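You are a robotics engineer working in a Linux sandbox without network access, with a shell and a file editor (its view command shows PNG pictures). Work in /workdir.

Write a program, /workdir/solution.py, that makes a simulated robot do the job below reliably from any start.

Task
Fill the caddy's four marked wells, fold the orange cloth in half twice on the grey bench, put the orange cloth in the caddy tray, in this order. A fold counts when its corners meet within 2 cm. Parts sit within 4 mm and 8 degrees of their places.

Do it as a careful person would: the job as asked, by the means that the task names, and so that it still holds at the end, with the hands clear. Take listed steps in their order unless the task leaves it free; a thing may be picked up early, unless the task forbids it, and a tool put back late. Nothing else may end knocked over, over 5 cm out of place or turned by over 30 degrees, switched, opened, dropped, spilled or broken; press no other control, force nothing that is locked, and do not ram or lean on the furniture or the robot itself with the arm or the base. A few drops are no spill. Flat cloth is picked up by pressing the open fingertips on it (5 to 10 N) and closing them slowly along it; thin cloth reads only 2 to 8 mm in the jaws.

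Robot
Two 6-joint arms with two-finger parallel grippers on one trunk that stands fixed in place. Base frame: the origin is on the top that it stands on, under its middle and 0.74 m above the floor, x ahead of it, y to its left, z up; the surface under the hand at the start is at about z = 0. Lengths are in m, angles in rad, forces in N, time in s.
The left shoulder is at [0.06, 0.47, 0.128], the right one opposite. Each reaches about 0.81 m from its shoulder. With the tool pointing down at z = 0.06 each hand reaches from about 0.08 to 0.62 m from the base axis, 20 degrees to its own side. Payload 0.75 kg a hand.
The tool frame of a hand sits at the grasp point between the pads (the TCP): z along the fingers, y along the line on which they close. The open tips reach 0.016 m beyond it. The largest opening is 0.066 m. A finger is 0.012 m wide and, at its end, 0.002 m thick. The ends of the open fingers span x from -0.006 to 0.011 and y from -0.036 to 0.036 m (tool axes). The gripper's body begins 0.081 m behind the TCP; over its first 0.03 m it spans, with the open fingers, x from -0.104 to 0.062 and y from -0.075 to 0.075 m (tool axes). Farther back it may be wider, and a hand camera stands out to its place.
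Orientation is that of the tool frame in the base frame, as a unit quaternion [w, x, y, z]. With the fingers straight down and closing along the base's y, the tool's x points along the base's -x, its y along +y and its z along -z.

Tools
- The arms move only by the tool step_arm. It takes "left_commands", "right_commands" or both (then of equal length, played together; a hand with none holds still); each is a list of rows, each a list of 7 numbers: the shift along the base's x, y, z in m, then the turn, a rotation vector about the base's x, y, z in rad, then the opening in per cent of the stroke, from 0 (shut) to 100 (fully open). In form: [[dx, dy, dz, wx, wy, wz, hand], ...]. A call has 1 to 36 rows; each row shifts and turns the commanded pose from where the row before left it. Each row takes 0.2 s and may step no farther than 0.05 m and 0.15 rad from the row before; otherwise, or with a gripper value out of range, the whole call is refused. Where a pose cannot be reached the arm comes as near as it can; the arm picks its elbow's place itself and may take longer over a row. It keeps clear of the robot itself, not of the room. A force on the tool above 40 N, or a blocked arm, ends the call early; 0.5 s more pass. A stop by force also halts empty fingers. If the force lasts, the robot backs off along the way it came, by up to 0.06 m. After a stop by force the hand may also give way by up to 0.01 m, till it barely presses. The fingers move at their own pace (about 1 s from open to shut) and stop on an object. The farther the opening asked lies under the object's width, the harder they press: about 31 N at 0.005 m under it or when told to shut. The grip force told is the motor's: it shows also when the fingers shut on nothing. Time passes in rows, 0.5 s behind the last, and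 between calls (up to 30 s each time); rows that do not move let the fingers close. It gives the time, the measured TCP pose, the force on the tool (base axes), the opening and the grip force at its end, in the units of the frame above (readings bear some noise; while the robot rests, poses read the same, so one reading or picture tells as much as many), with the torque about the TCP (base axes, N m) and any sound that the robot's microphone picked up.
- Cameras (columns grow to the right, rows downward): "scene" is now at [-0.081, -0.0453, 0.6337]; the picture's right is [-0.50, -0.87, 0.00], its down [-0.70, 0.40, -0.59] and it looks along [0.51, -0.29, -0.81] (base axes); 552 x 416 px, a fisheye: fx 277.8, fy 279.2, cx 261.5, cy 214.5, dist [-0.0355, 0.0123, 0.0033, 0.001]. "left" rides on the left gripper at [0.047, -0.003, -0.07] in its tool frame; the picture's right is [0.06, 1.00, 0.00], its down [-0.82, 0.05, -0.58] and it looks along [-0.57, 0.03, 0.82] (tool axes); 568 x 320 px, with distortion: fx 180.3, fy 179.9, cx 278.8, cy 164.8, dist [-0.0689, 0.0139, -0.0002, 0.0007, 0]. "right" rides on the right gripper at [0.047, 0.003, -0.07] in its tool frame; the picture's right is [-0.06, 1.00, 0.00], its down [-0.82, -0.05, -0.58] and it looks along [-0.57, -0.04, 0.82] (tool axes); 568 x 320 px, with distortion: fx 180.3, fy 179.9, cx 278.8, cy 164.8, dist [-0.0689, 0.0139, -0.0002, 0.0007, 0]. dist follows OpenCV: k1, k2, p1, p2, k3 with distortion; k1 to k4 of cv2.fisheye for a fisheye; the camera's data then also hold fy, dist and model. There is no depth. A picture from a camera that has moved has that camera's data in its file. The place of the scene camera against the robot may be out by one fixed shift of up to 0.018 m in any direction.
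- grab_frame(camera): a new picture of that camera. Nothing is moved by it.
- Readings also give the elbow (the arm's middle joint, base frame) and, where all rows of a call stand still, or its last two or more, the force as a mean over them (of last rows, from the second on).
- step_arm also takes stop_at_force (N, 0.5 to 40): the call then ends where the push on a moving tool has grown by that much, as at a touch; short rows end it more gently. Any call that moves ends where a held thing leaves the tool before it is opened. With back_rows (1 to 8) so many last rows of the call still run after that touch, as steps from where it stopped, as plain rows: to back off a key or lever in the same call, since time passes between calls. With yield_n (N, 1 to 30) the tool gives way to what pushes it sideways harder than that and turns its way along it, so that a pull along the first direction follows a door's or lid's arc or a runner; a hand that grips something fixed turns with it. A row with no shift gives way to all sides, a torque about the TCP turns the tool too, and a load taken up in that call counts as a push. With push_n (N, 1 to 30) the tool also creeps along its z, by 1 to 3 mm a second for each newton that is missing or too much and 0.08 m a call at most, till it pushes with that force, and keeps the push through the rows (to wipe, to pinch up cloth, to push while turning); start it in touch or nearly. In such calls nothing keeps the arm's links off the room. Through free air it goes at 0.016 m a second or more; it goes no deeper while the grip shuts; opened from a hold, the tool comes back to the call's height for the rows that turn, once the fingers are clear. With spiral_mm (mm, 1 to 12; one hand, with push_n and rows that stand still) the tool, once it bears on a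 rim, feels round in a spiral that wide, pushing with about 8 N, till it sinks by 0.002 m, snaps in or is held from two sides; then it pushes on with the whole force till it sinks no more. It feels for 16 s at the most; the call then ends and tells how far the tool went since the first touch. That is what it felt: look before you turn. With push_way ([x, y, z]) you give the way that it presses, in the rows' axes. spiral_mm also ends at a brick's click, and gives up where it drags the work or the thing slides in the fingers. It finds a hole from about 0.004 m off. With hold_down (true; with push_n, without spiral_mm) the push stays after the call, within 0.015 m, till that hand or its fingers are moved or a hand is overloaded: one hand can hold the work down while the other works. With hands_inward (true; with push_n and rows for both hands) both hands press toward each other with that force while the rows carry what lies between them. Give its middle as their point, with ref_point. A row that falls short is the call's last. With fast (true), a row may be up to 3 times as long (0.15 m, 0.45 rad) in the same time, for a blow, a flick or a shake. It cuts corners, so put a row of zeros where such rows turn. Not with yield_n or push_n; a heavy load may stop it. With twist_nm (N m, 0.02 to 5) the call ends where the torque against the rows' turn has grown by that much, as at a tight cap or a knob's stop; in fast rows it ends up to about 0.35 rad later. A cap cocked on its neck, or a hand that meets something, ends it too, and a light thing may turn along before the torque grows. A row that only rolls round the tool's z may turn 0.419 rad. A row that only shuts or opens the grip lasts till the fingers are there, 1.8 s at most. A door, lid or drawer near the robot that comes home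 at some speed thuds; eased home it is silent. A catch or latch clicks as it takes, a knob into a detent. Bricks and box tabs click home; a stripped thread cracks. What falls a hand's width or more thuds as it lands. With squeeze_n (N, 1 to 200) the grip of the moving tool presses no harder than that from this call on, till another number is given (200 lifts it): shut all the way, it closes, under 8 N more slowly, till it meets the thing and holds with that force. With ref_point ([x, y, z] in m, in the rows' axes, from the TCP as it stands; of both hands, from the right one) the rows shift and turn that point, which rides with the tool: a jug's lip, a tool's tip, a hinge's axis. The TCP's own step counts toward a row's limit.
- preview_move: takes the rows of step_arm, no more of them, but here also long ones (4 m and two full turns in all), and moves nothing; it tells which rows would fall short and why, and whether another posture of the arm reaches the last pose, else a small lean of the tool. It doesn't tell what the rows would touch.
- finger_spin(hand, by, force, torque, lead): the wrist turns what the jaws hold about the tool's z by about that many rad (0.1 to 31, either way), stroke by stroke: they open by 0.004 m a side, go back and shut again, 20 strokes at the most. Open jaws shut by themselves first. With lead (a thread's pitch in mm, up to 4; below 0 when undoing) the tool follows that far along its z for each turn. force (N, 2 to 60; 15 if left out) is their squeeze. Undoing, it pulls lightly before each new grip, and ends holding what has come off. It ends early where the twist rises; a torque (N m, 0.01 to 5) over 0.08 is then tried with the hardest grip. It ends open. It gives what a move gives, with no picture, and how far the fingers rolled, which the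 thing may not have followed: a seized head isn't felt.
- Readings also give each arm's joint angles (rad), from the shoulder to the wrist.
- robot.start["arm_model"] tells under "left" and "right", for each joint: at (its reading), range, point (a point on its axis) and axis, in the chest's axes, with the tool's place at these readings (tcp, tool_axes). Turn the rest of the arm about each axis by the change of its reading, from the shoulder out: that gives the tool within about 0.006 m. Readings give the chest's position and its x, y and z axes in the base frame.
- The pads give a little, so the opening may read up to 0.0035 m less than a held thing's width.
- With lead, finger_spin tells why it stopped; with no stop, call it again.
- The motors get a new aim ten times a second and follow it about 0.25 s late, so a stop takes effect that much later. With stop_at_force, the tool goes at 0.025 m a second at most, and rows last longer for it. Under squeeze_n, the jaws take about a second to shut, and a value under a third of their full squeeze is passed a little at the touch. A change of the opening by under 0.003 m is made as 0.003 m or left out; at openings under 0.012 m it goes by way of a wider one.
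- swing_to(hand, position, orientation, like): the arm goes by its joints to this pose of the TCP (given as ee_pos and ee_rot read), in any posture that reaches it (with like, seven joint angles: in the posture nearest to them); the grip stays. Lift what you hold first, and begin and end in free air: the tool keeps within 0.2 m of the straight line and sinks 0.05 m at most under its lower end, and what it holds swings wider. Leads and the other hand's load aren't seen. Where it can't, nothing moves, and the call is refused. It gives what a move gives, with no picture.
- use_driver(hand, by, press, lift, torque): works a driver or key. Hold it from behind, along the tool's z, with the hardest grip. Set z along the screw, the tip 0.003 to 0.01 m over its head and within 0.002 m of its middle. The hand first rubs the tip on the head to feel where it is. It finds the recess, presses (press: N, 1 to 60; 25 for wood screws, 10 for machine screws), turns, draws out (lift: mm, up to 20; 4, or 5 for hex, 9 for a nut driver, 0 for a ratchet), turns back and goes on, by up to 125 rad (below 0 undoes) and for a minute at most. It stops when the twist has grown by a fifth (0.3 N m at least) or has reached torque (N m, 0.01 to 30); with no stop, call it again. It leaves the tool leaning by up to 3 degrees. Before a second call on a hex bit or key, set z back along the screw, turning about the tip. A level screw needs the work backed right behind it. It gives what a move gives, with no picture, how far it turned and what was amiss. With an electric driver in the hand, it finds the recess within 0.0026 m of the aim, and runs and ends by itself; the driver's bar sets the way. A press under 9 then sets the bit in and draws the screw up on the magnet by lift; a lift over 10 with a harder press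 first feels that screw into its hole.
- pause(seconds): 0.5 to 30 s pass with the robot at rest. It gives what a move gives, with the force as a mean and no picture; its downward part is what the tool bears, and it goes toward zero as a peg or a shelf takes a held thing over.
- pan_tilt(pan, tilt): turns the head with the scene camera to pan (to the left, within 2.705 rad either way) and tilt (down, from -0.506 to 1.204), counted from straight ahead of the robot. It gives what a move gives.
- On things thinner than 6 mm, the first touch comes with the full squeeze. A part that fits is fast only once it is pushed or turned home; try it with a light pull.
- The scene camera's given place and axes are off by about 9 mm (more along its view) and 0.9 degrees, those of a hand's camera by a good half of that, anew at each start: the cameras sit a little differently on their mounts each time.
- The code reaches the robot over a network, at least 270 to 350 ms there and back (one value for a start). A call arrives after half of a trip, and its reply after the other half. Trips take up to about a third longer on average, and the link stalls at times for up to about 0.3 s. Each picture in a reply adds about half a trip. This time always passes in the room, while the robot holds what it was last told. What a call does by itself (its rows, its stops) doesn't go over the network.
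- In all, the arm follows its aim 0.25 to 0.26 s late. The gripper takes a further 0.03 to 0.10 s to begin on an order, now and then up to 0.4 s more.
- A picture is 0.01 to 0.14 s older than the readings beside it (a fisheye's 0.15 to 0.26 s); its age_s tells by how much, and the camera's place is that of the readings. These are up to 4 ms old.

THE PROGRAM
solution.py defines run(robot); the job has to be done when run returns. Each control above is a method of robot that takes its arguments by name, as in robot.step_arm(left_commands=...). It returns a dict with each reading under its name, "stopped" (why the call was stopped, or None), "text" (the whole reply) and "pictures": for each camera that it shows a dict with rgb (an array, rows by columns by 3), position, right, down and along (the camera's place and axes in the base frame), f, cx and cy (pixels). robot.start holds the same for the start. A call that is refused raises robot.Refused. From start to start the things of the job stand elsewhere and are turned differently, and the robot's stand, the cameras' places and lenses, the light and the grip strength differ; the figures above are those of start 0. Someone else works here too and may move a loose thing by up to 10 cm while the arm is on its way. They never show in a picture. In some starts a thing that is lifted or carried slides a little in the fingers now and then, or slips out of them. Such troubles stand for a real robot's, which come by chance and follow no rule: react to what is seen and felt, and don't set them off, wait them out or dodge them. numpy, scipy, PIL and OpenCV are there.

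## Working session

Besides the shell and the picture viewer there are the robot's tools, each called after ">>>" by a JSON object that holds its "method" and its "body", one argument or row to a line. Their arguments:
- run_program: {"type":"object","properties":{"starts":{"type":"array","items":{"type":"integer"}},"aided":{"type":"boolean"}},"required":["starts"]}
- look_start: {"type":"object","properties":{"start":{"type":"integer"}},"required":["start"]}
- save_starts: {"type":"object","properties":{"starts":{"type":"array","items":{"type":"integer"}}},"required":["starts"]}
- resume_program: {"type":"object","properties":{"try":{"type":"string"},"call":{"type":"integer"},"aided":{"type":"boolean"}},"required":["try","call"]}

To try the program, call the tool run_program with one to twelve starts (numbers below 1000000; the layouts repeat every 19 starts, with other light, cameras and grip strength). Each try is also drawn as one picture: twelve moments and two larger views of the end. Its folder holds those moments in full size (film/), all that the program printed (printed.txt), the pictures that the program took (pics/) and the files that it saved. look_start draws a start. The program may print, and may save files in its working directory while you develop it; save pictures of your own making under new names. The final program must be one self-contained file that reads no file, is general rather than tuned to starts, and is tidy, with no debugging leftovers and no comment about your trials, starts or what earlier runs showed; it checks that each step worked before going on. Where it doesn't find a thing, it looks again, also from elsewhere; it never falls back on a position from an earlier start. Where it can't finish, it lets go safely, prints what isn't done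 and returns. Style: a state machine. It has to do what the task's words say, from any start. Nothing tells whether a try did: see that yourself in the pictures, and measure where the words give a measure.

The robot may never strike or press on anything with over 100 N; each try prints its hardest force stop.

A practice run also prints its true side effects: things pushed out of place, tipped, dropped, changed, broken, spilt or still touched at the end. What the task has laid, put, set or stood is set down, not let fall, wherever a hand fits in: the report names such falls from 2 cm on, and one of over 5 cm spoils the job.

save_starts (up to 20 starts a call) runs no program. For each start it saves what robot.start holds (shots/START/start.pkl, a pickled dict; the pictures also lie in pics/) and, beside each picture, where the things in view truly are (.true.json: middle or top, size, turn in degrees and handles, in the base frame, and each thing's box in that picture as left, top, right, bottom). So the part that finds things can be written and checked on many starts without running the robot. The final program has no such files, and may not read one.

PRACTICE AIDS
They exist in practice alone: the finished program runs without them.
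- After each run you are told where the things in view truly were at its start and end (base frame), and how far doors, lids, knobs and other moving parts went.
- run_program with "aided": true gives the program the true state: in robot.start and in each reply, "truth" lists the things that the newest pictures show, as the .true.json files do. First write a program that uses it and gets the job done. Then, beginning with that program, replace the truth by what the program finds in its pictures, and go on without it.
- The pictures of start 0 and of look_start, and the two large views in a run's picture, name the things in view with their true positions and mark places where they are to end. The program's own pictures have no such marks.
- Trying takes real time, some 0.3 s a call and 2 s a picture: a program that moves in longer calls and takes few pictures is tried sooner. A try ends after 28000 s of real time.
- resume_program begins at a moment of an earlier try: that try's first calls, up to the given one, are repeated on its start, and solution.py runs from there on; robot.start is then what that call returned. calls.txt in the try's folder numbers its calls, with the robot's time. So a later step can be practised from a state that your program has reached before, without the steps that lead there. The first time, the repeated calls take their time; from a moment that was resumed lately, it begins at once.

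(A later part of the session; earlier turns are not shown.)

```bash
cd /workdir; cat dev/p1_base.py dev/p3_arms.py
```

```text
"""Fill the caddy's wells, fold the cloth twice and lay it in the caddy's tray."""
from collections import Counter, namedtuple
from itertools import combinations, permutations, product

import cv2
import numpy as np
from scipy.ndimage import gaussian_filter1d, maximum_filter1d
from scipy.spatial.transform import Rotation

# ---------------------------------------------------------------- geometry

UP = np.array([0.0, 0.0, 1.0])
HANDS = ("left", "right")
SHOULDER = {"left": np.array([0.06, 0.47, 0.128]), "right": np.array([0.06, -0.47, 0.128])}
UPPER_ARM, FOREARM, WRIST_TO_TCP = 0.3059, 0.3, 0.2
SLACK = np.array([0.015, 0.045, 0.03, 0.012, 0.018, 0.016])     # more than friction lets each joint trail by
STROKE = 0.066
TIP = np.array([0.003, 0.0, 0.016])         # middle of the fingertips, tool axes
WALL_X, TALL = 0.72, 0.5
POLE = np.array([[0.0, 0.0, 0.045, TALL]])  # the head's pole as an obstacle: x, y, radius, top


def first(pair):
    return pair[0]


def unit(v):
    return v / (np.linalg.norm(v, axis=-1, keepdims=True) + 1e-12)


def wrap(angle):
    return (angle + np.pi) % (2 * np.pi) - np.pi


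def level(v, z=0.0):
    """The same place on the bench, at height z."""
    return np.array([v[0], v[1], z])


def way(angle):
    return np.array([np.cos(angle), np.sin(angle), 0.0])


def bearing(v):
    return np.arctan2(v[1], v[0])


def turn(rotvec):
    return Rotation.from_rotvec(rotvec).as_matrix()


def turn_between(start, end):
    return Rotation.from_matrix(end @ start.T).as_rotvec()


def tool_axes(yaw, lean=0.0, toward=None):
    """Fingers down, the camera facing along yaw, then the fingers leant toward a bearing."""
    toward = yaw if toward is None else toward
    return turn(lean * way(toward - np.pi / 2)) @ turn(yaw * UP) @ np.diag([-1.0, 1.0, -1.0])


def lean_of(axes):
    return np.arccos(min(-axes[2, 2], 1.0))


def other_hand(hand):
    return HANDS[1 - HANDS.index(hand)]


def outward(hand, point):
    return bearing(point - SHOULDER[hand])


def reachable(hand, point, axes, span=0.585):
    """Whether the arm holds this pose elbow-up, clear of its joint limits and of a straight wrist."""
    wrist = point - WRIST_TO_TCP * axes[:, 2] - SHOULDER[hand]
    reach = np.linalg.norm(wrist)
    past_pole = np.clip(-SHOULDER[hand][:2] @ wrist[:2] / (wrist[:2] @ wrist[:2]), 0, 1) * wrist + SHOULDER[hand]
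    if not 0.17 < reach < span or np.linalg.norm(past_pole[:2]) < 0.11:
        return False
    slope = np.arctan2(np.hypot(wrist[0], wrist[1]), wrist[2])
    fore = slope + np.arccos((FOREARM ** 2 + reach ** 2 - UPPER_ARM ** 2) / (2 * FOREARM * reach))
    m = (turn(bearing(wrist) * UP) @ turn([0, fore, 0])).T @ axes
    roll, pitch, spin = np.arctan2(m[1, 2], m[0, 2]), lean_of(-m), np.arctan2(m[2, 1], -m[2, 0])
    return abs(bearing(wrist)) < 2.2 and abs(roll) < 1.5 and 0.25 < pitch < 2.1 and abs(spin) < 2.85


def within_reach(hand, point, axes, span=0.592):
    """The pose, with the fingers leant outward as far as the arm needs to get to the point."""
    out = point - SHOULDER[hand]
    for _ in range(30):
        if np.linalg.norm(out - WRIST_TO_TCP * axes[:, 2]) > span:
            axes = turn(0.04 * np.cross(axes[:, 2], unit(out))) @ axes
    return point, axes


# ---------------------------------------------------------------- pictures

# hue range in degrees, least saturation, range of brightness (the bench has 1)
COLOURS = {
    "teal": (178, 201, 0.25, 0.0, 1.2),
    "blue": (203, 222, 0.30, 0.3, 1.6),
    "green": (115, 155, 0.30, 0.25, 1.4),
    "red": (-10, 13, 0.35, 0.3, 1.5),
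    "brown": (12, 40, 0.22, 0.15, 0.66),
    "orange": (16, 38, 0.30, 0.15, 2.0),
}


class View:
    """One picture with its camera model; the colours are balanced so that the bench is white."""

    def __init__(self, shot):
        self.origin = np.array(shot["position"], float)
        self.axes = np.array([shot["right"], shot["down"], shot["along"]], float)
        self.focal = np.array([shot["f"], shot["fy"]])
        self.centre = np.array([shot["cx"], shot["cy"]])
        self.dist = np.array(shot["dist"], float)
        self.fisheye = shot["model"] == "fisheye"
        rgb = np.asarray(shot["rgb"], np.float32)
        self.height, self.width = rgb.shape[:2]
        some = rgb[::3, ::3].reshape(-1, 3)
        top = some.max(1)
        grey = some[(top > 90) & (top < 250) & (some.min(1) > 0.68 * top)]
        self.rgb = rgb / (np.median(grey, 0) if len(grey) > 50 else np.float32(170))
        self.hue, self.sat, self.val = cv2.split(
            cv2.cvtColor(cv2.GaussianBlur(self.rgb, (0, 0), 0.8), cv2.COLOR_RGB2HSV))
        self.free = np.ones((self.height, self.width), bool)        # pixels that nothing known covers

    def mask(self, colour, strict=1.0):
        if colour == "white":
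            return (self.sat < 0.2) & (self.val > 0.55)
        if colour == "black":
            return (self.sat < 0.3) & (self.val < 0.5)
        low, high, sat, dark, bright = COLOURS[colour]
        tinted = ((self.hue - low) % 360 < high - low) & (self.sat > strict * sat)
        return tinted & (self.val > dark) & (self.val < bright)

    def project(self, points):
        local = (np.asarray(points) - self.origin) @ self.axes.T
        xy = local[..., :2] / np.maximum(local[..., 2:], 1e-3)
        r2 = (xy ** 2).sum(-1, keepdims=True)
        k = self.dist
        if self.fisheye:
            r = np.sqrt(r2) + 1e-9
            t = np.arctan(r)
            xy = xy * t * np.polyval([*k[::-1], 1.0], t * t) / r
        else:
            r2 = np.minimum(r2, 6.0)
            skew = 2 * xy * (xy @ k[[3, 2]])[..., None] + r2 * k[[3, 2]]
            xy = xy * (1 + r2 * (k[0] + r2 * (k[1] + r2 * k[4]))) + skew
        return xy * self.focal + self.centre

    def rays(self, pixels):
        pixels = np.asarray(pixels, float).reshape(-1, 1, 2)
        matrix = np.diag([*self.focal, 1.0])
        matrix[:2, 2] = self.centre
        undo = cv2.fisheye.undistortPoints if self.fisheye else cv2.undistortPoints
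        xy = undo(pixels, matrix, self.dist).reshape(-1, 2)
        return unit(np.c_[xy, np.ones(len(xy))] @ self.axes)

    def on_plane(self, pixels, z=0.0):
        rays = self.rays(pixels)
        return self.origin + rays * ((z - self.origin[2]) / np.minimum(rays[:, 2:], -0.05))

    def inside(self, pixels, margin=2):
        return ((pixels >= margin) & (pixels < np.array([self.width, self.height]) - 1 - margin)).all(-1)

    def sample(self, image, pixels):
        """Values of an image at a two-dimensional array of pixel positions; 0 beyond the picture."""
        pixels = np.asarray(pixels, np.float32)
        return cv2.remap(image.astype(np.float32), pixels[..., 0], pixels[..., 1], cv2.INTER_LINEAR)

    def holds(self, mask, pixels):
        return self.sample(mask, pixels[None])[0] > 0.5

    def snap(self, signal, pixels, normals, reach):
        """Moves each pixel along its normal to where the signal falls most steeply; also gives that fall."""
        steps = np.arange(-reach - 1.0, reach + 1.25, 0.5)
        along = normals[:, ::-1] * [1, -1]
        lines = pixels[:, None] + steps[:, None] * normals[:, None]
        profile = sum(self.sample(signal, lines + side * along[:, None]) for side in (-1, 0, 1)) / 3
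        fall = profile[:, :-3] - profile[:, 3:]
        fall = np.linalg.norm(fall, axis=-1) if fall.ndim == 3 else fall
        middle = steps[:-3] + 0.75
        best = (fall * (1 - 0.4 * (middle / reach) ** 2))[:, 1:-1].argmax(1) + 1
        before, peak, after = (fall[np.arange(len(best)), best + i] for i in (-1, 0, 1))
        shift = np.clip(0.5 * (after - before) / np.maximum(2 * peak - before - after, 1e-6), -1, 1)
        return pixels + (middle[best] + 0.5 * shift)[:, None] * normals, peak

    def normals(self, points, tangents, away):
        """Picture normals of edges through points, on the side to which away points."""
        pixels = self.project(points)
        normals = unit(self.project(points + 1e-3 * tangents) - pixels)[:, ::-1] * [1, -1]
        side = ((self.project(points + 1e-3 * away) - pixels) * normals).sum(1, keepdims=True)
        return pixels, normals * np.where(side < 0, -1, 1)


class Plan:
    """A square grid over a level plane, onto which pictures are laid out as seen from above."""

    def __init__(self, middle, half, cell, z=0.0):
        self.cell, self.size = cell, 2 * int(half / cell) + 1
        self.corner = np.array(middle[:2]) - cell * (self.size // 2)
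        grid = np.stack(np.meshgrid(*[np.arange(self.size)] * 2), -1)
        self.points = np.dstack([self.place(grid), np.full(grid.shape[:2], z)])

    def place(self, cells):
        return self.corner + np.asarray(cells) * self.cell

    def cells(self, points):
        return (np.asarray(points)[..., :2] - self.corner) / self.cell

    def lay(self, view, image):
        return view.sample(image, view.project(self.points))

    def fill(self, polygon):
        image = np.zeros((self.size, self.size), np.uint8)
        return cv2.fillPoly(image, [np.int32(np.round(16 * self.cells(polygon)))], 1, shift=4)


def hull(points):
    return cv2.convexHull(np.float32(points)[:, :2].copy())[:, 0].astype(float)


def ring(count, start=0.0, end=2 * np.pi):
    angles = start + (np.arange(count) + 0.5) * (end - start) / count
    return np.c_[np.cos(angles), np.sin(angles), np.zeros(count)]


# ---------------------------------------------------------------- the robot

class Setback(Exception):
    """A step did not go as planned."""


class Arms:
    """Moves the soft arms to absolute poses, closing the loop on their readings, and takes pictures."""

    def __init__(self, robot):
        self.robot, self.reply = robot, robot.start
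        self.pose, self.opening, self.mount, self.offsets = {}, {}, {}, {}
        self.take(robot.start)
        self.aim = dict(self.pose)
        for hand in HANDS:
            tcp, axes = self.pose[hand]
            view = View(robot.start["pictures"][hand])
            self.opening[hand] = STROKE if self.gap(hand) > 0.05 else 0.0
            self.mount[hand] = ((view.origin - tcp) @ axes, view.axes @ axes)
            self.offsets[hand] = [finger_offset(view, tcp, axes, self.gap(hand))]

    def take(self, reply):
        self.reply = reply
        for hand in HANDS:
            w, x, y, z = reply[hand + "_ee_rot"]
            self.pose[hand] = (np.array(reply[hand + "_ee_pos"], float), Rotation.from_quat([x, y, z, w]).as_matrix())

    def gap(self, hand):
        return self.reply[hand + "_finger_gap"]

    def squeeze(self, hand):
        return self.reply[hand + "_finger_force"]

    def point(self, hand, local):
        tcp, axes = self.pose[hand]
        return tcp + axes @ local

    def play(self, rows, **options):
        """Plays rows of (shift, turn, opening in m); a stop that was not asked for is a setback."""
        for begin in range(0, len(next(iter(rows.values()))), 36):
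            commands = {hand + "_commands": [[*map(float, row[:6]), float(np.clip(100 * row[6] / STROKE, 0, 100))]
                                             for row in rows[hand][begin:begin + 36]] for hand in rows}
            self.take(self.robot.step_arm(**commands, **options))
            if self.reply["stopped"]:
                log("STOP", self.reply["stopped"])  #D
                self.aim.update({hand: self.pose[hand] for hand in rows})
                if "spiral_mm" in options:
                    return
                raise Setback(self.reply["stopped"])

    def move(self, paths, step=0.04, trust=0.5, rest=0, **options):
        """Runs each hand through its list of poses. The share trust of the present lag is taken to last."""
        rows = {hand: [] for hand in paths}
        for hand in paths:
            (aim, axes), (tcp, read) = self.aim[hand], self.pose[hand]
            self.aim[hand] = (aim + trust * (tcp - aim), turn(trust * turn_between(axes, read)) @ axes)
        for goals in zip(*paths.values()):
            goals = [within_reach(hand, *goal) for hand, goal in zip(paths, goals)]
            legs = {hand: np.r_[goal - self.aim[hand][0], turn_between(self.aim[hand][1], axes)]
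                    for hand, (goal, axes) in zip(paths, goals)}
            count = 1 + int(max(max(np.linalg.norm(leg[:3]) / step, np.linalg.norm(leg[3:]) / 0.14)
                                for leg in legs.values()))
            for hand, goal in zip(paths, goals):
                rows[hand] += [np.r_[legs[hand] / count, self.opening[hand]]] * count
                self.aim[hand] = goal
        for hand in paths:
            rows[hand] += [np.r_[np.zeros(6), self.opening[hand]]] * rest
        self.play(rows, **options)
        for hand in paths: log("   move", hand, self.aim[hand][0], "lag", (1000 * (self.pose[hand][0] - self.aim[hand][0])).round(1), np.degrees(turn_between(self.aim[hand][1], self.pose[hand][1])).round(1), "F", self.reply[hand + "_wrist_force"], self.gap(hand), self.squeeze(hand))  #D
        if any(np.linalg.norm(self.aim[hand][0] - self.pose[hand][0]) > 0.05 for hand in paths):
            log(self.reply["text"])  #D
            self.aim.update({hand: self.pose[hand] for hand in paths})
            raise Setback("the arm fell short of its aim")

    def shift(self, shifts, step=0.04, **options):
        """Shifts the command of each hand by so much, whatever its lag."""
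        self.move({hand: [(self.aim[hand][0] + by, self.aim[hand][1])] for hand, by in shifts.items()},
                  step=step, trust=0.0, **options)

    def jacobian(self, hand):
        """The shift and turn of the tool (rows) for a turn of each joint (columns)."""
        (tcp, axes), elbow = self.pose[hand], np.array(self.reply[hand + "_elbow"])
        wrist = tcp - WRIST_TO_TCP * axes[:, 2]
        fore, across = unit(wrist - elbow), way(outward(hand, wrist) + np.pi / 2)
        joints = ((UP, SHOULDER[hand]), (across, SHOULDER[hand]), (across, elbow),
                  (fore, wrist), (unit(np.cross(fore, axes[:, 2])), wrist), (axes[:, 2], wrist))
        return np.array([np.r_[np.cross(axis, tcp - point), axis] for axis, point in joints]).T

    def run_up(self, hand, by):
        """Poses to the command shifted by so much, with each joint arriving the way it turns when the tool sinks."""
        jacobian, (aim, axes) = self.jacobian(hand), self.aim[hand]
        sides = np.sign(np.linalg.lstsq(jacobian, np.r_[-UP, 0, 0, 0], rcond=None)[0] + [0.2, 9, 0, 0.1, 0, 0.1])
        back = -jacobian @ (sides * SLACK)
        return [(aim + by + back[:3], turn(back[3:]) @ axes)] * 2 + [(aim + by, axes)]

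    def settle(self, goals, local, tolerance, tries=3, run_up=False):
        """Nudges the hands until the point local (tool axes) of each reads at its goal.

        A run-up takes the play out of the joints, so that the hand can go on straight down from there."""
        for attempt in range(tries):
            misses = {hand: goal - self.point(hand, local) for hand, goal in goals.items()}
            log("   settle", [(1000 * m).round(1) for m in misses.values()])  #D
            if all(np.linalg.norm(miss / tolerance) < 1 for miss in misses.values()) and (attempt or not run_up):
                return
            misses = {hand: miss * min(1, 0.02 / np.linalg.norm(miss)) for hand, miss in misses.items()}
            if run_up:
                self.move({hand: self.run_up(hand, miss) for hand, miss in misses.items()}, 0.014, 0.0)
            else:
                self.shift(misses, 0.008)

    def grip(self, openings, rows=1):
        """Changes the openings over so many rows."""
        self.work_jaws({hand: np.linspace(self.opening[hand], goal, rows + 1)[1:] for hand, goal in openings.items()})

    def work_jaws(self, ramps, shifts=None, **options):
        """Takes the jaws of each hand through a series of openings, with a shift for each if shifts are given."""
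        rows = {hand: np.c_[np.zeros((len(ramp) + 1, 6)), [*ramp, ramp[-1]]] for hand, ramp in ramps.items()}
        for hand in shifts or ():
            rows[hand][:-1, :3] = shifts[hand]
            self.aim[hand] = (self.aim[hand][0] + np.sum(shifts[hand], 0), self.aim[hand][1])
        self.opening.update({hand: ramp[-1] for hand, ramp in ramps.items()})
        self.play(rows, **options)
        for hand in ramps: log("   grip", hand, self.gap(hand), self.squeeze(hand), self.pose[hand][0], self.reply[hand + "_wrist_force"])  #D

    def touch(self, hands, force):
        """Lets the hands sink until they press down with that force."""
        for _ in range(12):
            before = {hand: self.pose[hand][0][2] for hand in hands}
            self.press({hand: [self.opening[hand]] * 3 for hand in hands}, force)
            if all(before[hand] - self.pose[hand][0][2] < 0.003 for hand in hands):
                return
        raise Setback("the hand found nothing to rest on")

    def press(self, ramps, force, **options):
        """Works the jaws while the hands keep pressing down."""
        try:
            self.work_jaws(ramps, push_n=force, push_way=[0, 0, -1], **options)
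        finally:
            for hand in ramps:
                self.aim[hand] = (self.pose[hand][0] - (0 if self.reply["stopped"] else 0.008) * UP, self.aim[hand][1])

    def look(self, camera):
        """A picture; that of a hand has its mounting error taken out and the fingers marked."""
        view = View(self.robot.grab_frame(camera=camera)["pictures"][camera])
        if camera in HANDS:
            place, facing = self.mount[camera]
            axes = Rotation.from_matrix(view.axes.T @ facing).as_matrix()
            tcp, offsets = view.origin - axes @ place, self.offsets[camera]
            self.pose[camera] = (tcp, axes)
            if len(offsets) < 3 and self.gap(camera) > STROKE - 0.001:
                offsets.append(finger_offset(view, tcp, axes, self.gap(camera)))
                log("offsets", offsets)  #D
            view.origin = view.origin - axes @ max(offsets, key=lambda offset: offset[1])[0]
            view.free = ~finger_cover(view, tcp, axes, self.gap(camera))
        return view

    def head(self, pan, tilt):
        self.take(self.robot.pan_tilt(pan=pan, tilt=tilt))


# ---------------------------------------------------------------- room for the hands

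def hand_points(gap):
    """Points on the outside of a gripper with its camera (tool axes)."""
    sections = [(0.016, -0.002, 0.008, 0.002), (0.002, -0.008, 0.013, 0.007), (-0.012, -0.012, 0.016, 0.011),
                (-0.026, -0.016, 0.019, 0.016), (-0.04, -0.02, 0.023, 0.021), (-0.053, -0.024, 0.03, 0.034),
                (-0.07, -0.024, 0.03, 0.04)]
    fingers = [[x, side * (gap / 2 + y), z] for z, back, front, thick in sections
               for x in (back, front) for y in (0, thick) for side in (-1, 1)]
    body = [[x, y, -0.085] for x in np.linspace(-0.104, 0.062, 8) for y in np.linspace(-0.075, 0.075, 7)
            if x > -0.05 or abs(y) < 0.03]
    camera = [[x, y, z] for x, z in ((0.035, -0.06), (0.05, -0.062), (0.066, -0.08)) for y in (-0.022, 0, 0.022)]
    return np.array(fingers + body + camera)


def clearance(points, obstacles):
    """Least distance of points from the bench's back wall and from obstacles, rows of (x, y, radius, top)."""
    beside = np.linalg.norm(points[:, None, :2] - obstacles[:, :2], axis=2) - obstacles[:, 2]
    above = points[:, 2:] - obstacles[:, 3]
    apart = np.where((beside > 0) & (above > 0), np.hypot(beside, above), np.maximum(beside, above))
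    return min(apart.min(), WALL_X - points[:, 0].max())


def apart(left, right, margin=0.025):
    """Whether the two grippers keep clear of each other in these poses."""
    a, b = (tcp + hand_points(STROKE) @ axes.T for tcp, axes in (left, right))
    return np.linalg.norm(a[:, None] - b, axis=2).min() > margin


def spin_of(hand, pose):
    """How far the hand is turned from having its camera on the shoulder's side."""
    return wrap(bearing(np.cross(pose[1][:, 1], UP)) - outward(hand, pose[0]))


def route(hand, start, goal, points, obstacles, margin=0.025):
    """Poses up, across and down that keep points (tool axes) clear of the obstacles and the wrist within its roll."""
    stops, spins = [start, goal], (spin_of(hand, start), spin_of(hand, goal))
    if abs(spins[0] - spins[1]) > 1.5:
        middle = (start[0] + goal[0]) / 2
        stops.insert(1, (middle, tool_axes(outward(hand, middle) + np.mean(spins), 0.2, outward(hand, middle))))
    sweep = np.vstack([a[0] + t * (b[0] - a[0]) + points @ (turn(t * turn_between(a[1], b[1])) @ a[1]).T
                       for a, b in zip(stops, stops[1:]) for t in np.linspace(0, 1, 14)])
    lift = max(0.0, margin - sweep[:, 2].min())
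    for obstacle in obstacles[obstacles[:, 3] < TALL]:
        near = np.linalg.norm(sweep[:, :2] - obstacle[:2], axis=1) < obstacle[2] + margin
        lift = max(lift, obstacle[3] + margin - sweep[near, 2].min(initial=1.0))
    return [(point + lift * UP, axes) for point, axes in stops] + [goal]
```

```bash
cd /workdir; cat dev/p5_cloth.py dev/p7_dbg.py dev/x_c.py tmp/rel.sh tmp/r.sh dev/x_res.py dev/x_air.py
```

```text
# ---------------------------------------------------------------- the cloth

SIDE = 0.275                # length of the cloth's edges
INSET = 0.018               # an edge is pinched this far from its end
BITE = 0.035                # the length of cloth that a pinch gathers
JAWS = 0.06                 # the opening at which a pinch begins
VAGUE = 0.05                # a corner with a score this low is no more than a point on an edge

Corner = namedtuple("Corner", "score tip inward")
Edge = namedtuple("Edge", "flaw left right middle span out")      # its corners as one sees them from outside
Pinch = namedtuple("Pinch", "cost corner axes")


def fit_line(points):
    """The middle of the points, their direction from the first to the last, and how far they stray from it."""
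    middle = points.mean(0)
    _, spread, axes = np.linalg.svd(points - middle, full_matrices=False)
    return middle, axes[0] * np.sign(axes[0] @ (points[-1] - points[0])), spread[1] / np.sqrt(len(points))


def crossing(a, along_a, b, along_b):
    return a + along_a * np.cross(b - a, along_b)[2] / (np.cross(along_a, along_b)[2] + 1e-12)


class Outline:
    """The cloth's outline on the bench as one picture shows it, counter-clockwise in even steps."""

    STEP = 0.002

    def __init__(self, view, middle, half, cell):
        self.plan = plan = Plan(middle, half, cell, 0.002)
        orange = np.uint8(plan.lay(view, view.mask("orange", 1.2) & view.free) > 0.5)
        contours = cv2.findContours(orange, cv2.RETR_EXTERNAL, cv2.CHAIN_APPROX_NONE)[0]
        contour = max(contours, key=cv2.contourArea, default=np.zeros((1, 1, 2), np.int32))
        self.area = cv2.contourArea(contour) * cell ** 2
        if self.area < 3e-4:
            raise Setback("the cloth is not in sight")
        points = gaussian_filter1d(plan.place(contour[::-1, 0]), 1.0, axis=0, mode="wrap")
        length = np.r_[0, np.cumsum(np.linalg.norm(np.diff(points, axis=0), axis=1))]
        steps = np.arange(0, length[-1], self.STEP)
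        self.points = np.c_[np.interp(steps, length, points[:, 0]), np.interp(steps, length, points[:, 1]), 0 * steps]
        clear = cv2.erode(np.uint8(view.free), np.ones((7, 7), np.uint8), borderValue=0)
        self.seen = view.holds(clear, view.project(self.points))
        self.seen &= np.abs(self.points - middle)[:, :2].max(1) < half - 3 * cell
        self.middle = level(plan.place(np.argwhere(plan.fill(self.points))[:, ::-1].mean(0)))
        self.view = view  #D

    def arm(self, index, side, length):
        """The outline that leads off a point to one side, as far as it is seen."""
        indices = (index + side * np.arange(2, int(length / self.STEP))) % len(self.points)
        return self.points[indices[np.cumprod(self.seen[indices]) > 0]]

    def corners(self, length=0.045):
        """The outline's tips, in its order; the score is near 1 for a sharp right angle between straight edges."""
        ahead, behind = (unit(np.roll(self.points, shift, axis=0) - self.points) for shift in (-7, 7))
        bend = np.arctan2(np.cross(-behind, ahead)[:, 2], (-behind * ahead).sum(1))
        corners = []
        for index in np.flatnonzero((bend > 0.6) & (bend == maximum_filter1d(bend, 13, mode="wrap")) & self.seen):
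            arms = [self.arm(index, side, length) for side in (1, -1)]
            if min(map(len, arms)) < 6:
                continue
            (a, along_a, stray_a), (b, along_b, stray_b) = map(fit_line, arms)
            tip, angle = crossing(a, along_a, b, along_b), np.arccos(np.clip(along_a @ along_b, -1, 1))
            blunt = np.linalg.norm(tip - self.points[index])
            flaws = np.array([(angle - 1.53) / 0.3, stray_a / 0.002, stray_b / 0.002, blunt / 0.007])
            tip = tip if blunt < 0.006 else self.points[index]
            corners.append(Corner(1 / (1 + flaws @ flaws), tip, unit(along_a + along_b)))
        return corners

    def edge(self, left, right):
        """The outline from one corner to another; the flaw is near 0 for a straight edge between square corners."""
        start, end = (np.linalg.norm(self.points - corner.tip, axis=1).argmin() for corner in (left, right))
        points = np.roll(self.points, -start, axis=0)[:(end - start) % len(self.points) + 1]
        along = unit(right.tip - left.tip)
        out = np.cross(along, UP)
        bow = np.abs((points - left.tip) @ out).max()
        slants = np.arccos(np.clip([along @ left.inward, -along @ right.inward], -1, 1))
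        flaw = (bow / 0.015) ** 2 + (((slants - 0.75) / 0.25) ** 2).sum() + 0.3 * (1 / left.score + 1 / right.score - 2)
        return Edge(flaw, left, right, (left.tip + right.tip) / 2, np.linalg.norm(right.tip - left.tip), out)

    def hems(self, limit=3.5):
        """The edges that seem to be a whole side of the cloth, best first. Ripples shorten an opened cloth's sides."""
        edges = [self.edge(*pair) for pair in permutations(self.corners(), 2)]
        slack = 0.03 if self.area > 0.75 * SIDE ** 2 else 0.018
        edges = [edge._replace(flaw=edge.flaw + max((edge.span - SIDE) / 0.015, (SIDE - edge.span) / slack) ** 2)
                 for edge in edges]
        return sorted((edge for edge in edges if edge.flaw < limit), key=first)

    def stretches(self):
        """The straight parts of the outline that begin at a corner; long ones from good corners first."""
        edges = []
        for corner, side in product(self.corners(), (1, -1)):
            points = self.arm(np.linalg.norm(self.points - corner.tip, axis=1).argmin(), side, 0.25)
            while len(points) * self.STEP > 0.14 and fit_line(points)[2] > 0.004:
                points = points[:-3]
            if len(points) * self.STEP > 0.14:
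                along = fit_line(points)[1]
                edge = self.edge(*(corner, Corner(VAGUE, points[-1], unit(side * np.cross(UP, along) - along)))[::side])
                edges.append(edge._replace(flaw=-corner.score - 3 * edge.span))
        return sorted(edges, key=first)

    def is_folded(self, times):
        """Whether the outline is that of the cloth folded in half once, or twice."""
        spans = np.sort([side.span for side in self.sides()])
        sizes = SIDE / np.array([2, 2, times, times])
        return (len(spans) == 4 and np.abs(spans / sizes - 1).max() < 0.22
                and abs(self.area / (sizes[0] * sizes[3]) - 1) < 0.2)

    def sides(self):
        """The edges of the largest figure with four of the corners, or none."""
        figures = combinations(self.corners(), 4)
        best = max(figures, key=lambda c: np.cross(c[2].tip - c[0].tip, c[3].tip - c[1].tip)[2], default=())
        return [self.edge(*pair) for pair in zip(best, best[1:] + best[:1])]


def facing(axes):
    """The way that a hand's camera faces."""
    return unit(np.cross(axes[:, 1], UP))


def sweep_of(plan):
    """The way into the cloth along the line of the jaws."""
    jaws = unit(level(plan.axes[:, 1]))
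    return jaws * np.sign(jaws @ plan.corner.inward)


def pinch_at(plan, bite=BITE):
    """The pose with one fingertip on the cloth beside the corner and the other on the bench beyond the edge.

    A leaning finger stands on one end of its tip."""
    toe = TIP + [np.clip(-0.025 * plan.axes[2, 0], -0.005, 0.005), 0, 0]
    return plan.corner.tip + INSET * facing(plan.axes) + (bite - JAWS / 2) * sweep_of(plan) - plan.axes @ toe, plan.axes


def lean_for(span):
    """How far the hands lean apart so that their bodies keep clear of each other, with the fingertips that near."""
    return np.interp(span, (0.09, 0.15, 0.22), (0.62, 0.42, 0.12))


def room_cost(hand, tcp, axes, obstacles):
    """Lower for more room round the open hand and a more natural posture; infinite where it cannot be done."""
    if not (reachable(hand, tcp, axes, 0.58) and reachable(hand, tcp + 0.03 * UP, axes)):
        return np.inf
    near = np.vstack([obstacles[np.linalg.norm(obstacles[:, :2] - tcp[:2], axis=1) < 0.22], POLE])
    room = clearance(tcp + hand_points(STROKE) @ axes.T, near)
    return 0.3 * spin_of(hand, (tcp, axes)) ** 2 + max(0.0, 0.02 - room) ** 2 / 1e-4 if room > 0.003 else np.inf


def pinches(hand, corner, other, obstacles):
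    """The ways to pinch an edge at one end, facing the other, with both fingertips on the bench."""
    plans = []
    for skew, lean in product((0.0, 0.25, -0.25), (0.0, 0.15, -0.15, 0.3, -0.3, 0.45, 0.6)):
        plan = Pinch(0.0, corner, tool_axes(bearing(other.tip - corner.tip) + skew, lean))
        cost = 16 * skew ** 2 + 3 * (lean - 0.1) ** 2 + room_cost(hand, *pinch_at(plan), obstacles)
        plans.append(plan._replace(cost=cost))
    return plans


def pinch_pair(edge, obstacles):
    """Pinches for both hands at an edge's ends, or None."""
    pairs = [(left.cost + right.cost, left, right) for a, b in ((edge.left, edge.right), (edge.right, edge.left))
             if unit(a.tip - b.tip)[1] > -0.15
             for left, right in product(pinches("left", a, b, obstacles), pinches("right", b, a, obstacles))]
    for cost, *plans in sorted(pairs, key=first):
        if cost < 6 and apart(*map(pinch_at, plans)):
            return dict(zip(HANDS, plans))
    return None


def abreast(middle, along, span):
    """The poses of both hands that hold an edge across a direction, their fingertips that far apart."""
    poses = {}
    for hand, outside in zip(HANDS, (np.cross(UP, along), np.cross(along, UP))):
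        axes = tool_axes(bearing(-outside), lean_for(span))
        poses[hand] = (middle + span / 2 * outside - axes @ TIP, axes)
    return poses


def flip_cost(end, along, obstacles):
    """The cost of taking one end of the strip over to its other end."""
    return sum(room_cost(hand, *pose, obstacles) for spot in (end + 0.005 * along, end + 0.235 * along + 0.02 * UP)
               for hand, pose in abreast(spot, along, 0.085).items())
import time, pickle  #D
np.set_printoptions(precision=4, suppress=True, linewidth=220)  #D
DBG = dict(n=0, file=None, truth=None, count=0)  #D
def log(*a):  #D
    DBG["file"] = DBG["file"] or open("log.txt", "w")  #D
    print(f"#{DBG['n']}", *a, file=DBG["file"], flush=True)  #D
def draw(view, pixels, save=False, colour=(0, 255, 255), k=2):  #D
    if not hasattr(view, "im"): view.im = cv2.resize(np.uint8(np.clip(view.rgb * 170, 0, 255))[..., ::-1].copy(), None, fx=k, fy=k, interpolation=cv2.INTER_CUBIC)  #D
    for p in np.clip(pixels, -999, 999): cv2.circle(view.im, (int((p[0] + .5) * k), int((p[1] + .5) * k)), 1, colour, -1)  #D
    cv2.imwrite(f"d{DBG['n']:04d}.jpg", view.im)  #D
def keep(name, image): cv2.imwrite(f"{name}{DBG['n']:04d}.jpg", image)  #D
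class Spy:  #D
    def __init__(s, robot): s.r, s.start, s.Refused, s.f = robot, robot.start, robot.Refused, open("data.pkl", "wb"); DBG["truth"] = robot.start.get("truth"); s.fix()  #D
    def fix(s):  #D
        if "left" not in (s.start.get("pictures") or {}) or "right" not in s.start["pictures"] or "left_ee_pos" not in s.start:  #D
            s.start = dict(s.pause(seconds=0.5)); s.start["pictures"] = {h: s.grab_frame(camera=h)["pictures"][h] for h in HANDS}  #D
    def __getattr__(s, name):  #D
        def call(**k):  #D
            r = getattr(s.r, name)(**k); DBG["n"] += 1  #D
            if r.get("truth"): DBG["truth"] = r["truth"]  #D
            q = {a: v for a, v in r.items() if a != "pictures"}; q["pictures"] = {c: {a: v for a, v in p.items() if a != "rgb"} for c, p in (r.get("pictures") or {}).items()}  #D
            pickle.dump(dict(n=DBG["n"], name=name, k=k, r=q), s.f); s.f.flush()  #D
            return r  #D
        return call  #D
def truth(name="orange cloth"): return next((t for t in DBG["truth"] or [] if t["name"] == name), None)  #D
def show(outline, corners=(), marks=(), name="c"):  #D
    plan = outline.plan; k = 420 / plan.size; im = cv2.resize(np.uint8(np.clip(plan.lay(outline.view, outline.view.rgb) * 170, 0, 255))[..., ::-1].transpose(1, 0, 2)[::-1, ::-1].copy(), None, fx=k, fy=k, interpolation=cv2.INTER_CUBIC)  #D
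    px = lambda p: tuple(int(v) for v in (plan.size - 0.5 - plan.cells(p)[::-1]) * k)  #D
    for i, c in enumerate(corners):  #D
        cv2.line(im, px(c.tip), px(c.tip - 0.015 * c.inward), (255, 0, 0), 1); cv2.putText(im, f"{c.score:.2f}"[1:], px(c.tip - 0.02 * c.inward), 0, 0.4, (255, 0, 0), 1)  #D
    for m in marks: cv2.circle(im, px(m), 4, (0, 0, 255), 1)  #D
    t = truth()  #D
    if t:  #D
        for i, c in enumerate(t["own_corners"]): cv2.putText(im, str(i), tuple(np.add(px(np.array(c)), (-4, 4))), 0, 0.4, (0, 110, 0), 1)  #D
        log("TRUTH", t["lies_open"], np.array(t["own_corners"]).ravel())  #D
    keep(name, im)  #D
def snap(view, name): keep(name, cv2.cvtColor(np.uint8(np.clip(view.rgb * 170, 0, 255)), cv2.COLOR_RGB2BGR))  #D
def T(tag):  #D
    t = truth()  #D
    if t:  #D
        c = np.array(t["own_corners"]); d = np.linalg.norm(c[:, None] - c, axis=2) * 1000  #D
        log("T", tag, t["lies_open"], t["top_z"], " ".join(str(np.round(1000 * p).astype(int)) for p in c), "meet", sorted(int(d[i, j]) for i in range(4) for j in range(i) if d[i, j] < 70))  #D
def near_truth(p):  #D
    t = truth()  #D
    if t:  #D
        c = np.array(t["own_corners"]) - p; i = np.linalg.norm(c, axis=1).argmin(); return int(i), np.round(1000 * c[i]).astype(int)  #D
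class X(Job):
    def begin(self):
        self.park(); self.arms.head(0.0, 1.0); self.arms.look("scene")
        c, t = np.array(truth("teal caddy")["centre"]), np.array(truth("caddy tray")["top"])
        self.caddy = Caddy(level(c), turn((bearing(c - t) - np.pi / 2) * UP)); self.seated = set(PARTS)
        self.creases = V.get("creases", []); self.tries["cloth"] = V.get("cloth", 7); self.tries["setback"] = 9
        return self.survey_cloth

    def judge_strip(self):
        global JAWS, CLOSING
        arms = self.arms
        end = min(self.outline.sides(), key=lambda side: side.out[0])
        poses = abreast(end.middle, AHEAD, 0.085)
        self.plans = {hand: Pinch(0.0, corner, poses[hand][1]) for hand, corner in zip(HANDS, (end.left, end.right))}
        plans = self.sight(self.plans)
        T("before")
        JAWS = V["jaws"]; CLOSING = np.linspace(JAWS, 0, 9)[1:]; bite = V["bite"]
        self.pinch({hand: pinch_at(plan, bite) for hand, plan in plans.items()},
                   {hand: V.get("adv", 1.0) * JAWS / 2 * sweep_of(plan) - V.get("pull", 0.003) * facing(plan.axes) for hand, plan in plans.items()})
        T("pinched")
        for h in HANDS: snap(arms.look(h), "w")
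        spots = {hand: level(arms.point(hand, TIP)) for hand in HANDS}
        self.insets = {hand: (spots[hand] - plan.corner.tip) @ facing(plan.axes) for hand, plan in plans.items()}
        arms.shift({hand: 0.035 * UP + 0.02 * sweep_of(plan) for hand, plan in plans.items()}, 0.015)
        span = np.linalg.norm(spots["left"] - spots["right"])
        T("peeled"); log("PINCH", round(1000 * span), self.insets, [(arms.gap(h), arms.squeeze(h)) for h in HANDS])
        snap(arms.look("left"), "w")
        self.hold = Hold(self.lane * LEFT, AHEAD, span + V.get("slack", 0.0), 1)
        less = bite - 0.035
        self.carry_edge([(0.33, 0.18)], 0.025)
        self.carry_edge(np.array(HANG) - [0, less], 0.035, rest=6); T("hang")
        tr = np.array(TRAIL) - np.outer([0, 0, 0.2, 0.6, 0.6], [less, 0]) - np.outer([1, 1, 1, 0.6, 0.6], [0, less])
        self.carry_edge(tr[:3], 0.02); T("touchdown")
        self.carry_edge(tr[3:], 0.02); T("trailed")
        self.hold = self.hold._replace(span=span)
        self.carry_edge(np.array(RETURN) + np.outer([-0.3, 0, 0.3], [less, 0]) - np.outer([0.6, 0.5, 0], [0, less]), 0.02); T("short")
        snap(arms.look("left"), "w")
        self.see_targets(-AHEAD)
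        across = unit(self.targets["left"].tip - self.targets["right"].tip)
        middle = self.targets["left"].tip - (self.insets["left"] + span / 2 + V.get("inward", 0.0)) * across
        self.hold = Hold(middle, np.cross(across, UP), span, 1)
        u, fw = V["unroll"], -self.hold.along
        self.carry_edge([(u - V.get("back", 0.0), 0.045), (u, V.get("low", 0.018))], 0.01, trust=1.0)
        arms.settle({hand: arms.aim[hand][0] for hand in HANDS}, np.zeros(3), np.array([0.002, 0.002, 0.004]))
        T("down"); log("  tips", [arms.point(h, TIP) for h in HANDS]); snap(arms.look("left"), "w")
        arms.work_jaws({hand: np.linspace(0.01, 0.06, 6) for hand in HANDS}, {hand: np.tile(0.005 * fw, (6, 1)) for hand in HANDS})
        T("opened")
        arms.shift({h: 0.06 * UP for h in HANDS}, 0.03); T("FOLD2")
        for h in HANDS: snap(arms.look(h), "w")
        self.park(); snap(arms.look("scene"), "v")
        return None
def run(robot):
    x = X(Spy(robot)); x.run(x.begin)
#!/bin/bash
cd /workdir; (cat dev/${2:-x_rel.py}; echo "V = $1") > tmp/x_v.py; dev/build.sh tmp/x_v.py; date
#!/bin/bash
cd /workdir; date; d=$(ls -d runs/* | tail -1); echo $d; grep -E " T |touch|closed|PINCH|HOLD|SETB|LOWER|tips|targets" $d/log.txt | sed 's/np.float64//g; s/array//g' | grep -v "T survey" | cut -c1-150; tmp/m.sh "$(basename $d)" ${1:-w} 3 1 >/dev/null
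class X(Job):
    def begin(self):
        self.park(); self.arms.head(0.0, 1.0); self.arms.look("scene")
        c, t = np.array(truth("teal caddy")["centre"]), np.array(truth("caddy tray")["top"])
        self.caddy = Caddy(level(c), turn((bearing(c - t) - np.pi / 2) * UP)); self.seated = set(PARTS)
        self.creases = V.get("creases", []); self.tries["cloth"] = V.get("cloth", 7); self.tries["setback"] = 4
        return self.survey_cloth
def run(robot):
    x = X(Spy(robot)); x.run(x.begin)
class X(Job):
    def begin(self):
        self.park(); self.arms.head(0.0, 1.0); self.arms.look("scene")
        c, t = np.array(truth("teal caddy")["centre"]), np.array(truth("caddy tray")["top"])
        self.caddy = Caddy(level(c), turn((bearing(c - t) - np.pi / 2) * UP)); self.seated = set(PARTS)
        self.creases = V.get("creases", []); self.tries["cloth"] = V.get("cloth", 7); self.tries["setback"] = 9
        return self.survey_cloth

    def judge_strip(self):
        global JAWS, CLOSING
        arms = self.arms
        end = min(self.outline.sides(), key=lambda side: side.out[0])
        axes = tool_axes(np.pi / 2, V.get("lean", 0.45))
        plan = self.sight({"right": Pinch(0.0, end.right, axes)})["right"]
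        T("before")
        p, a = pinch_at(plan, V["bite"])
        self.pinch({"right": (p + (V["inset"] - INSET) * facing(a), a)}, {"right": JAWS / 2 * sweep_of(plan)})
        T("pinched"); snap(arms.look("right"), "w")
        arms.shift({"right": 0.035 * UP + 0.02 * sweep_of(plan)}, 0.015); T("peeled")
        left = tool_axes(-np.pi / 2, 0.9)
        for x, z in V["stations"]:
            tip = np.array([x, self.lane - 0.04, z])
            arms.move({"right": [(tip - axes @ TIP, axes)], "left": [(tip + np.array([0, 0.21, 0.04]) - left @ TIP, left)]}, 0.02, rest=8)
            T("hang"); log("  tips", arms.point("right", TIP), arms.gap("right"))
            snap(arms.look("left"), "w"); snap(arms.look("scene"), "v")
        arms.move({"right": [(tip - turn(0.45 * -AHEAD) @ axes @ TIP, turn(0.45 * -AHEAD) @ axes)]}, 0.02, rest=8); T("tilted")
        snap(arms.look("left"), "w"); snap(arms.look("scene"), "v")
        return None
def run(robot):
    x = X(Spy(robot)); x.run(x.begin)
```

```bash
cd /workdir; for d in runs/03[2-9]* runs/04* runs/05*; do echo "$d: $(grep -E ' T (FOLD2|END)' $d/log.txt 2>/dev/null | cut -c1-170 | tr '\n' '|')"; done
```

```text
runs/032_start7: 
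runs/033_start7: #41 T FOLD2 0.26 0.019 [267 197  10] [269 190   7] [282 193   1] [299 208   1] meet [7, 14, 17, 22, 35, 35]|
runs/034_start7: #44 T FOLD2 0.24 0.026 [385 213  16] [401 206  13] [431 224   2] [425 228   8] meet [9, 17, 32, 36, 43, 49]|
runs/035_start7: 
runs/036_start7: #44 T FOLD2 0.27 0.038 [458 234   7] [443 217   7] [426 227   1] [419 232   2] meet [8, 20, 22, 28, 33, 39]|
runs/037_start7: #46 T FOLD2 0.26 0.027 [430 221  13] [333 154   9] [428 218   3] [421 222   9] meet [9, 10, 10]|
runs/038_start7: #38 T FOLD2 0.26 0.024 [481 187  16] [464 183  16] [474 183   1] [469 188   5] meet [8, 13, 16, 17, 17, 18]|#65 T END 0.25 0.029 [485 -97  29] [ 486 -116   22] [485 -96   6] [481 -98  13] meet [8, 16, 20, 20, 23, 25]|
runs/039_start0: #208 T FOLD2 0.28 0.028 [533  44   5] [504  54  23] [503  65   4] [498  44   3] meet [21, 21, 23, 35, 35, 36]|#448 T FOLD2 0.28 0.025 [494  63  21] [529  56  15] [487  68   7] [503  51   1] meet [16, 24, 25, 29, 36, 44]|#476 T END 0.26 0.031 [ 305 -286   19] [ 309 -255   20] [ 310 -314   11] [ 321 -264    5] meet [21, 29, 30, 31, 51, 59]|
runs/039_start1: #253 T FOLD2 0.27 0.028 [513 131   1] [510 128   3] [555 144  16] [547 129   5] meet [4, 20, 34, 37, 46, 49]|#281 T END 0.25 0.042 [ 243 -179    5] [ 247 -186    7] [ 237 -146   24] [ 246 -161    8] meet [8, 18, 23, 25, 38, 44]|
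runs/039_start12: 
runs/039_start14: 
runs/039_start15: 
runs/039_start17: #322 T FOLD2 0.22 0.028 [435 190  28] [434 178   9] [492 186   4] [492 185   5] meet [1, 22, 58, 58, 61, 61]|
runs/039_start2: #221 T FOLD2 0.25 0.035 [518 117  14] [481 125  29] [508 135   5] [499 124   3] meet [14, 22, 23, 31, 37, 40]|#250 T END 0.24 0.048 [ 282 -176   18] [ 269 -208   28] [ 267 -169    7] [ 265 -182    8] meet [13, 19, 20, 33, 35, 44]|
runs/039_start3: #268 T FOLD2 0.26 0.022 [510 160   1] [506 157   3] [506 158  19] [489 156  22] meet [5, 16, 17, 18, 25, 29]|#296 T END 0.26 0.037 [ 446 -163    5] [ 450 -170    7] [ 455 -176   24] [ 462 -197   29] meet [8, 18, 22, 24, 36, 44]|
runs/039_start4: #508 T FOLD2 0.26 0.028 [499 148  16] [549 108   7] [539 154  28] [522 142  16] meet [23, 24, 42, 44, 51, 64]|
runs/039_start5: #273 T FOLD2 0.27 0.023 [524 153   4] [510 143  18] [504 161   6] [502 156   6] meet [5, 19, 21, 22, 22, 22]|#301 T END 0.25 0.039 [ 359 -158   12] [ 368 -185   23] [ 352 -154   10] [ 354 -172    8] meet [8, 15, 18, 24, 30, 37]|
runs/039_start6: #228 T FOLD2 0.27 0.026 [487 149  13] [458 147  17] [469 163   1] [465 155   3] meet [9, 17, 24, 25, 25, 29]|#257 T END 0.25 0.04 [ 258 -169   12] [ 255 -194   18] [ 246 -172    6] [ 250 -187    7] meet [13, 13, 15, 20, 25, 26]|
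runs/039_start8: #251 T FOLD2 0.26 0.033 [532 119  22] [506 110  30] [516 128   4] [514 114   2] meet [14, 25, 27, 28, 29, 33]|#279 T END 0.26 0.033 [ 311 -141   22] [ 331 -172   33] [ 312 -150    8] [ 326 -155    6] meet [15, 16, 26, 32, 38, 38]|
runs/040_start7: #29 T FOLD2 0.28 0.049 [354 187   1] [360 152   1] [359 158   1] [382 167   1] meet [6, 24, 26, 29, 34, 35]|
runs/041_start7: #39 T FOLD2 0.27 0.021 [482 186   6] [464 178  16] [458 188   1] [456 191   6] meet [6, 18, 19, 22, 24, 26]|
runs/042_start7: #48 T FOLD2 0.25 0.026 [276 137  20] [284 131   5] [278 149   1] [290 156   1] meet [13, 18, 19, 22, 26, 30]|
runs/043_start7: #29 T FOLD2 0.27 0.027 [308 196  16] [310 190   7] [283 182   1] [303 197   1] meet [11, 11, 15, 25, 28, 32]|
runs/044_start7: #24 T FOLD2 0.26 0.042 [540 196  20] [443 123   9] [524 214   3] [519 214  11] meet [9, 29, 29]|
runs/045_start7: #27 T FOLD2 0.27 0.023 [505 203  21] [399 115  16] [517 216   4] [511 216  11] meet [9, 17, 24]|
runs/046_start7: #38 T FOLD2 0.29 0.03 [368 211   1] [359 168   2] [361 170   1] [386 198   3] meet [3, 22, 37, 40, 41, 43]|#42 T END 0.29 0.03 [368 211   1] [359 168   2] [361 170   1] [386 198   3] meet [3, 22, 37, 40, 41, 43]|
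runs/047_start7: #38 T FOLD2 0.27 0.031 [368 205   5] [357 185   1] [363 196   1] [400 216   1] meet [11, 12, 23, 34, 42, 53]|#42 T END 0.27 0.031 [368 205   5] [357 185   1] [363 196   1] [400 216   1] meet [11, 12, 23, 34, 42, 53]|
runs/048_start7: #19 T FOLD2 0.28 0.062 [474 211  31] [370 123  11] [520 220   5] [515 218  11] meet [8, 46, 53]|#21 T FOLD2 0.28 0.062 [475 210  30] [370 123  11] [520 220   5] [515 218  11] meet [8, 45, 52]|
runs/049_start7: #36 T FOLD2 0.28 0.03 [306 177   4] [292 161   4] [261 169   1] [298 207   3] meet [21, 31, 32, 45, 46, 53]|
runs/050_start7: 
```

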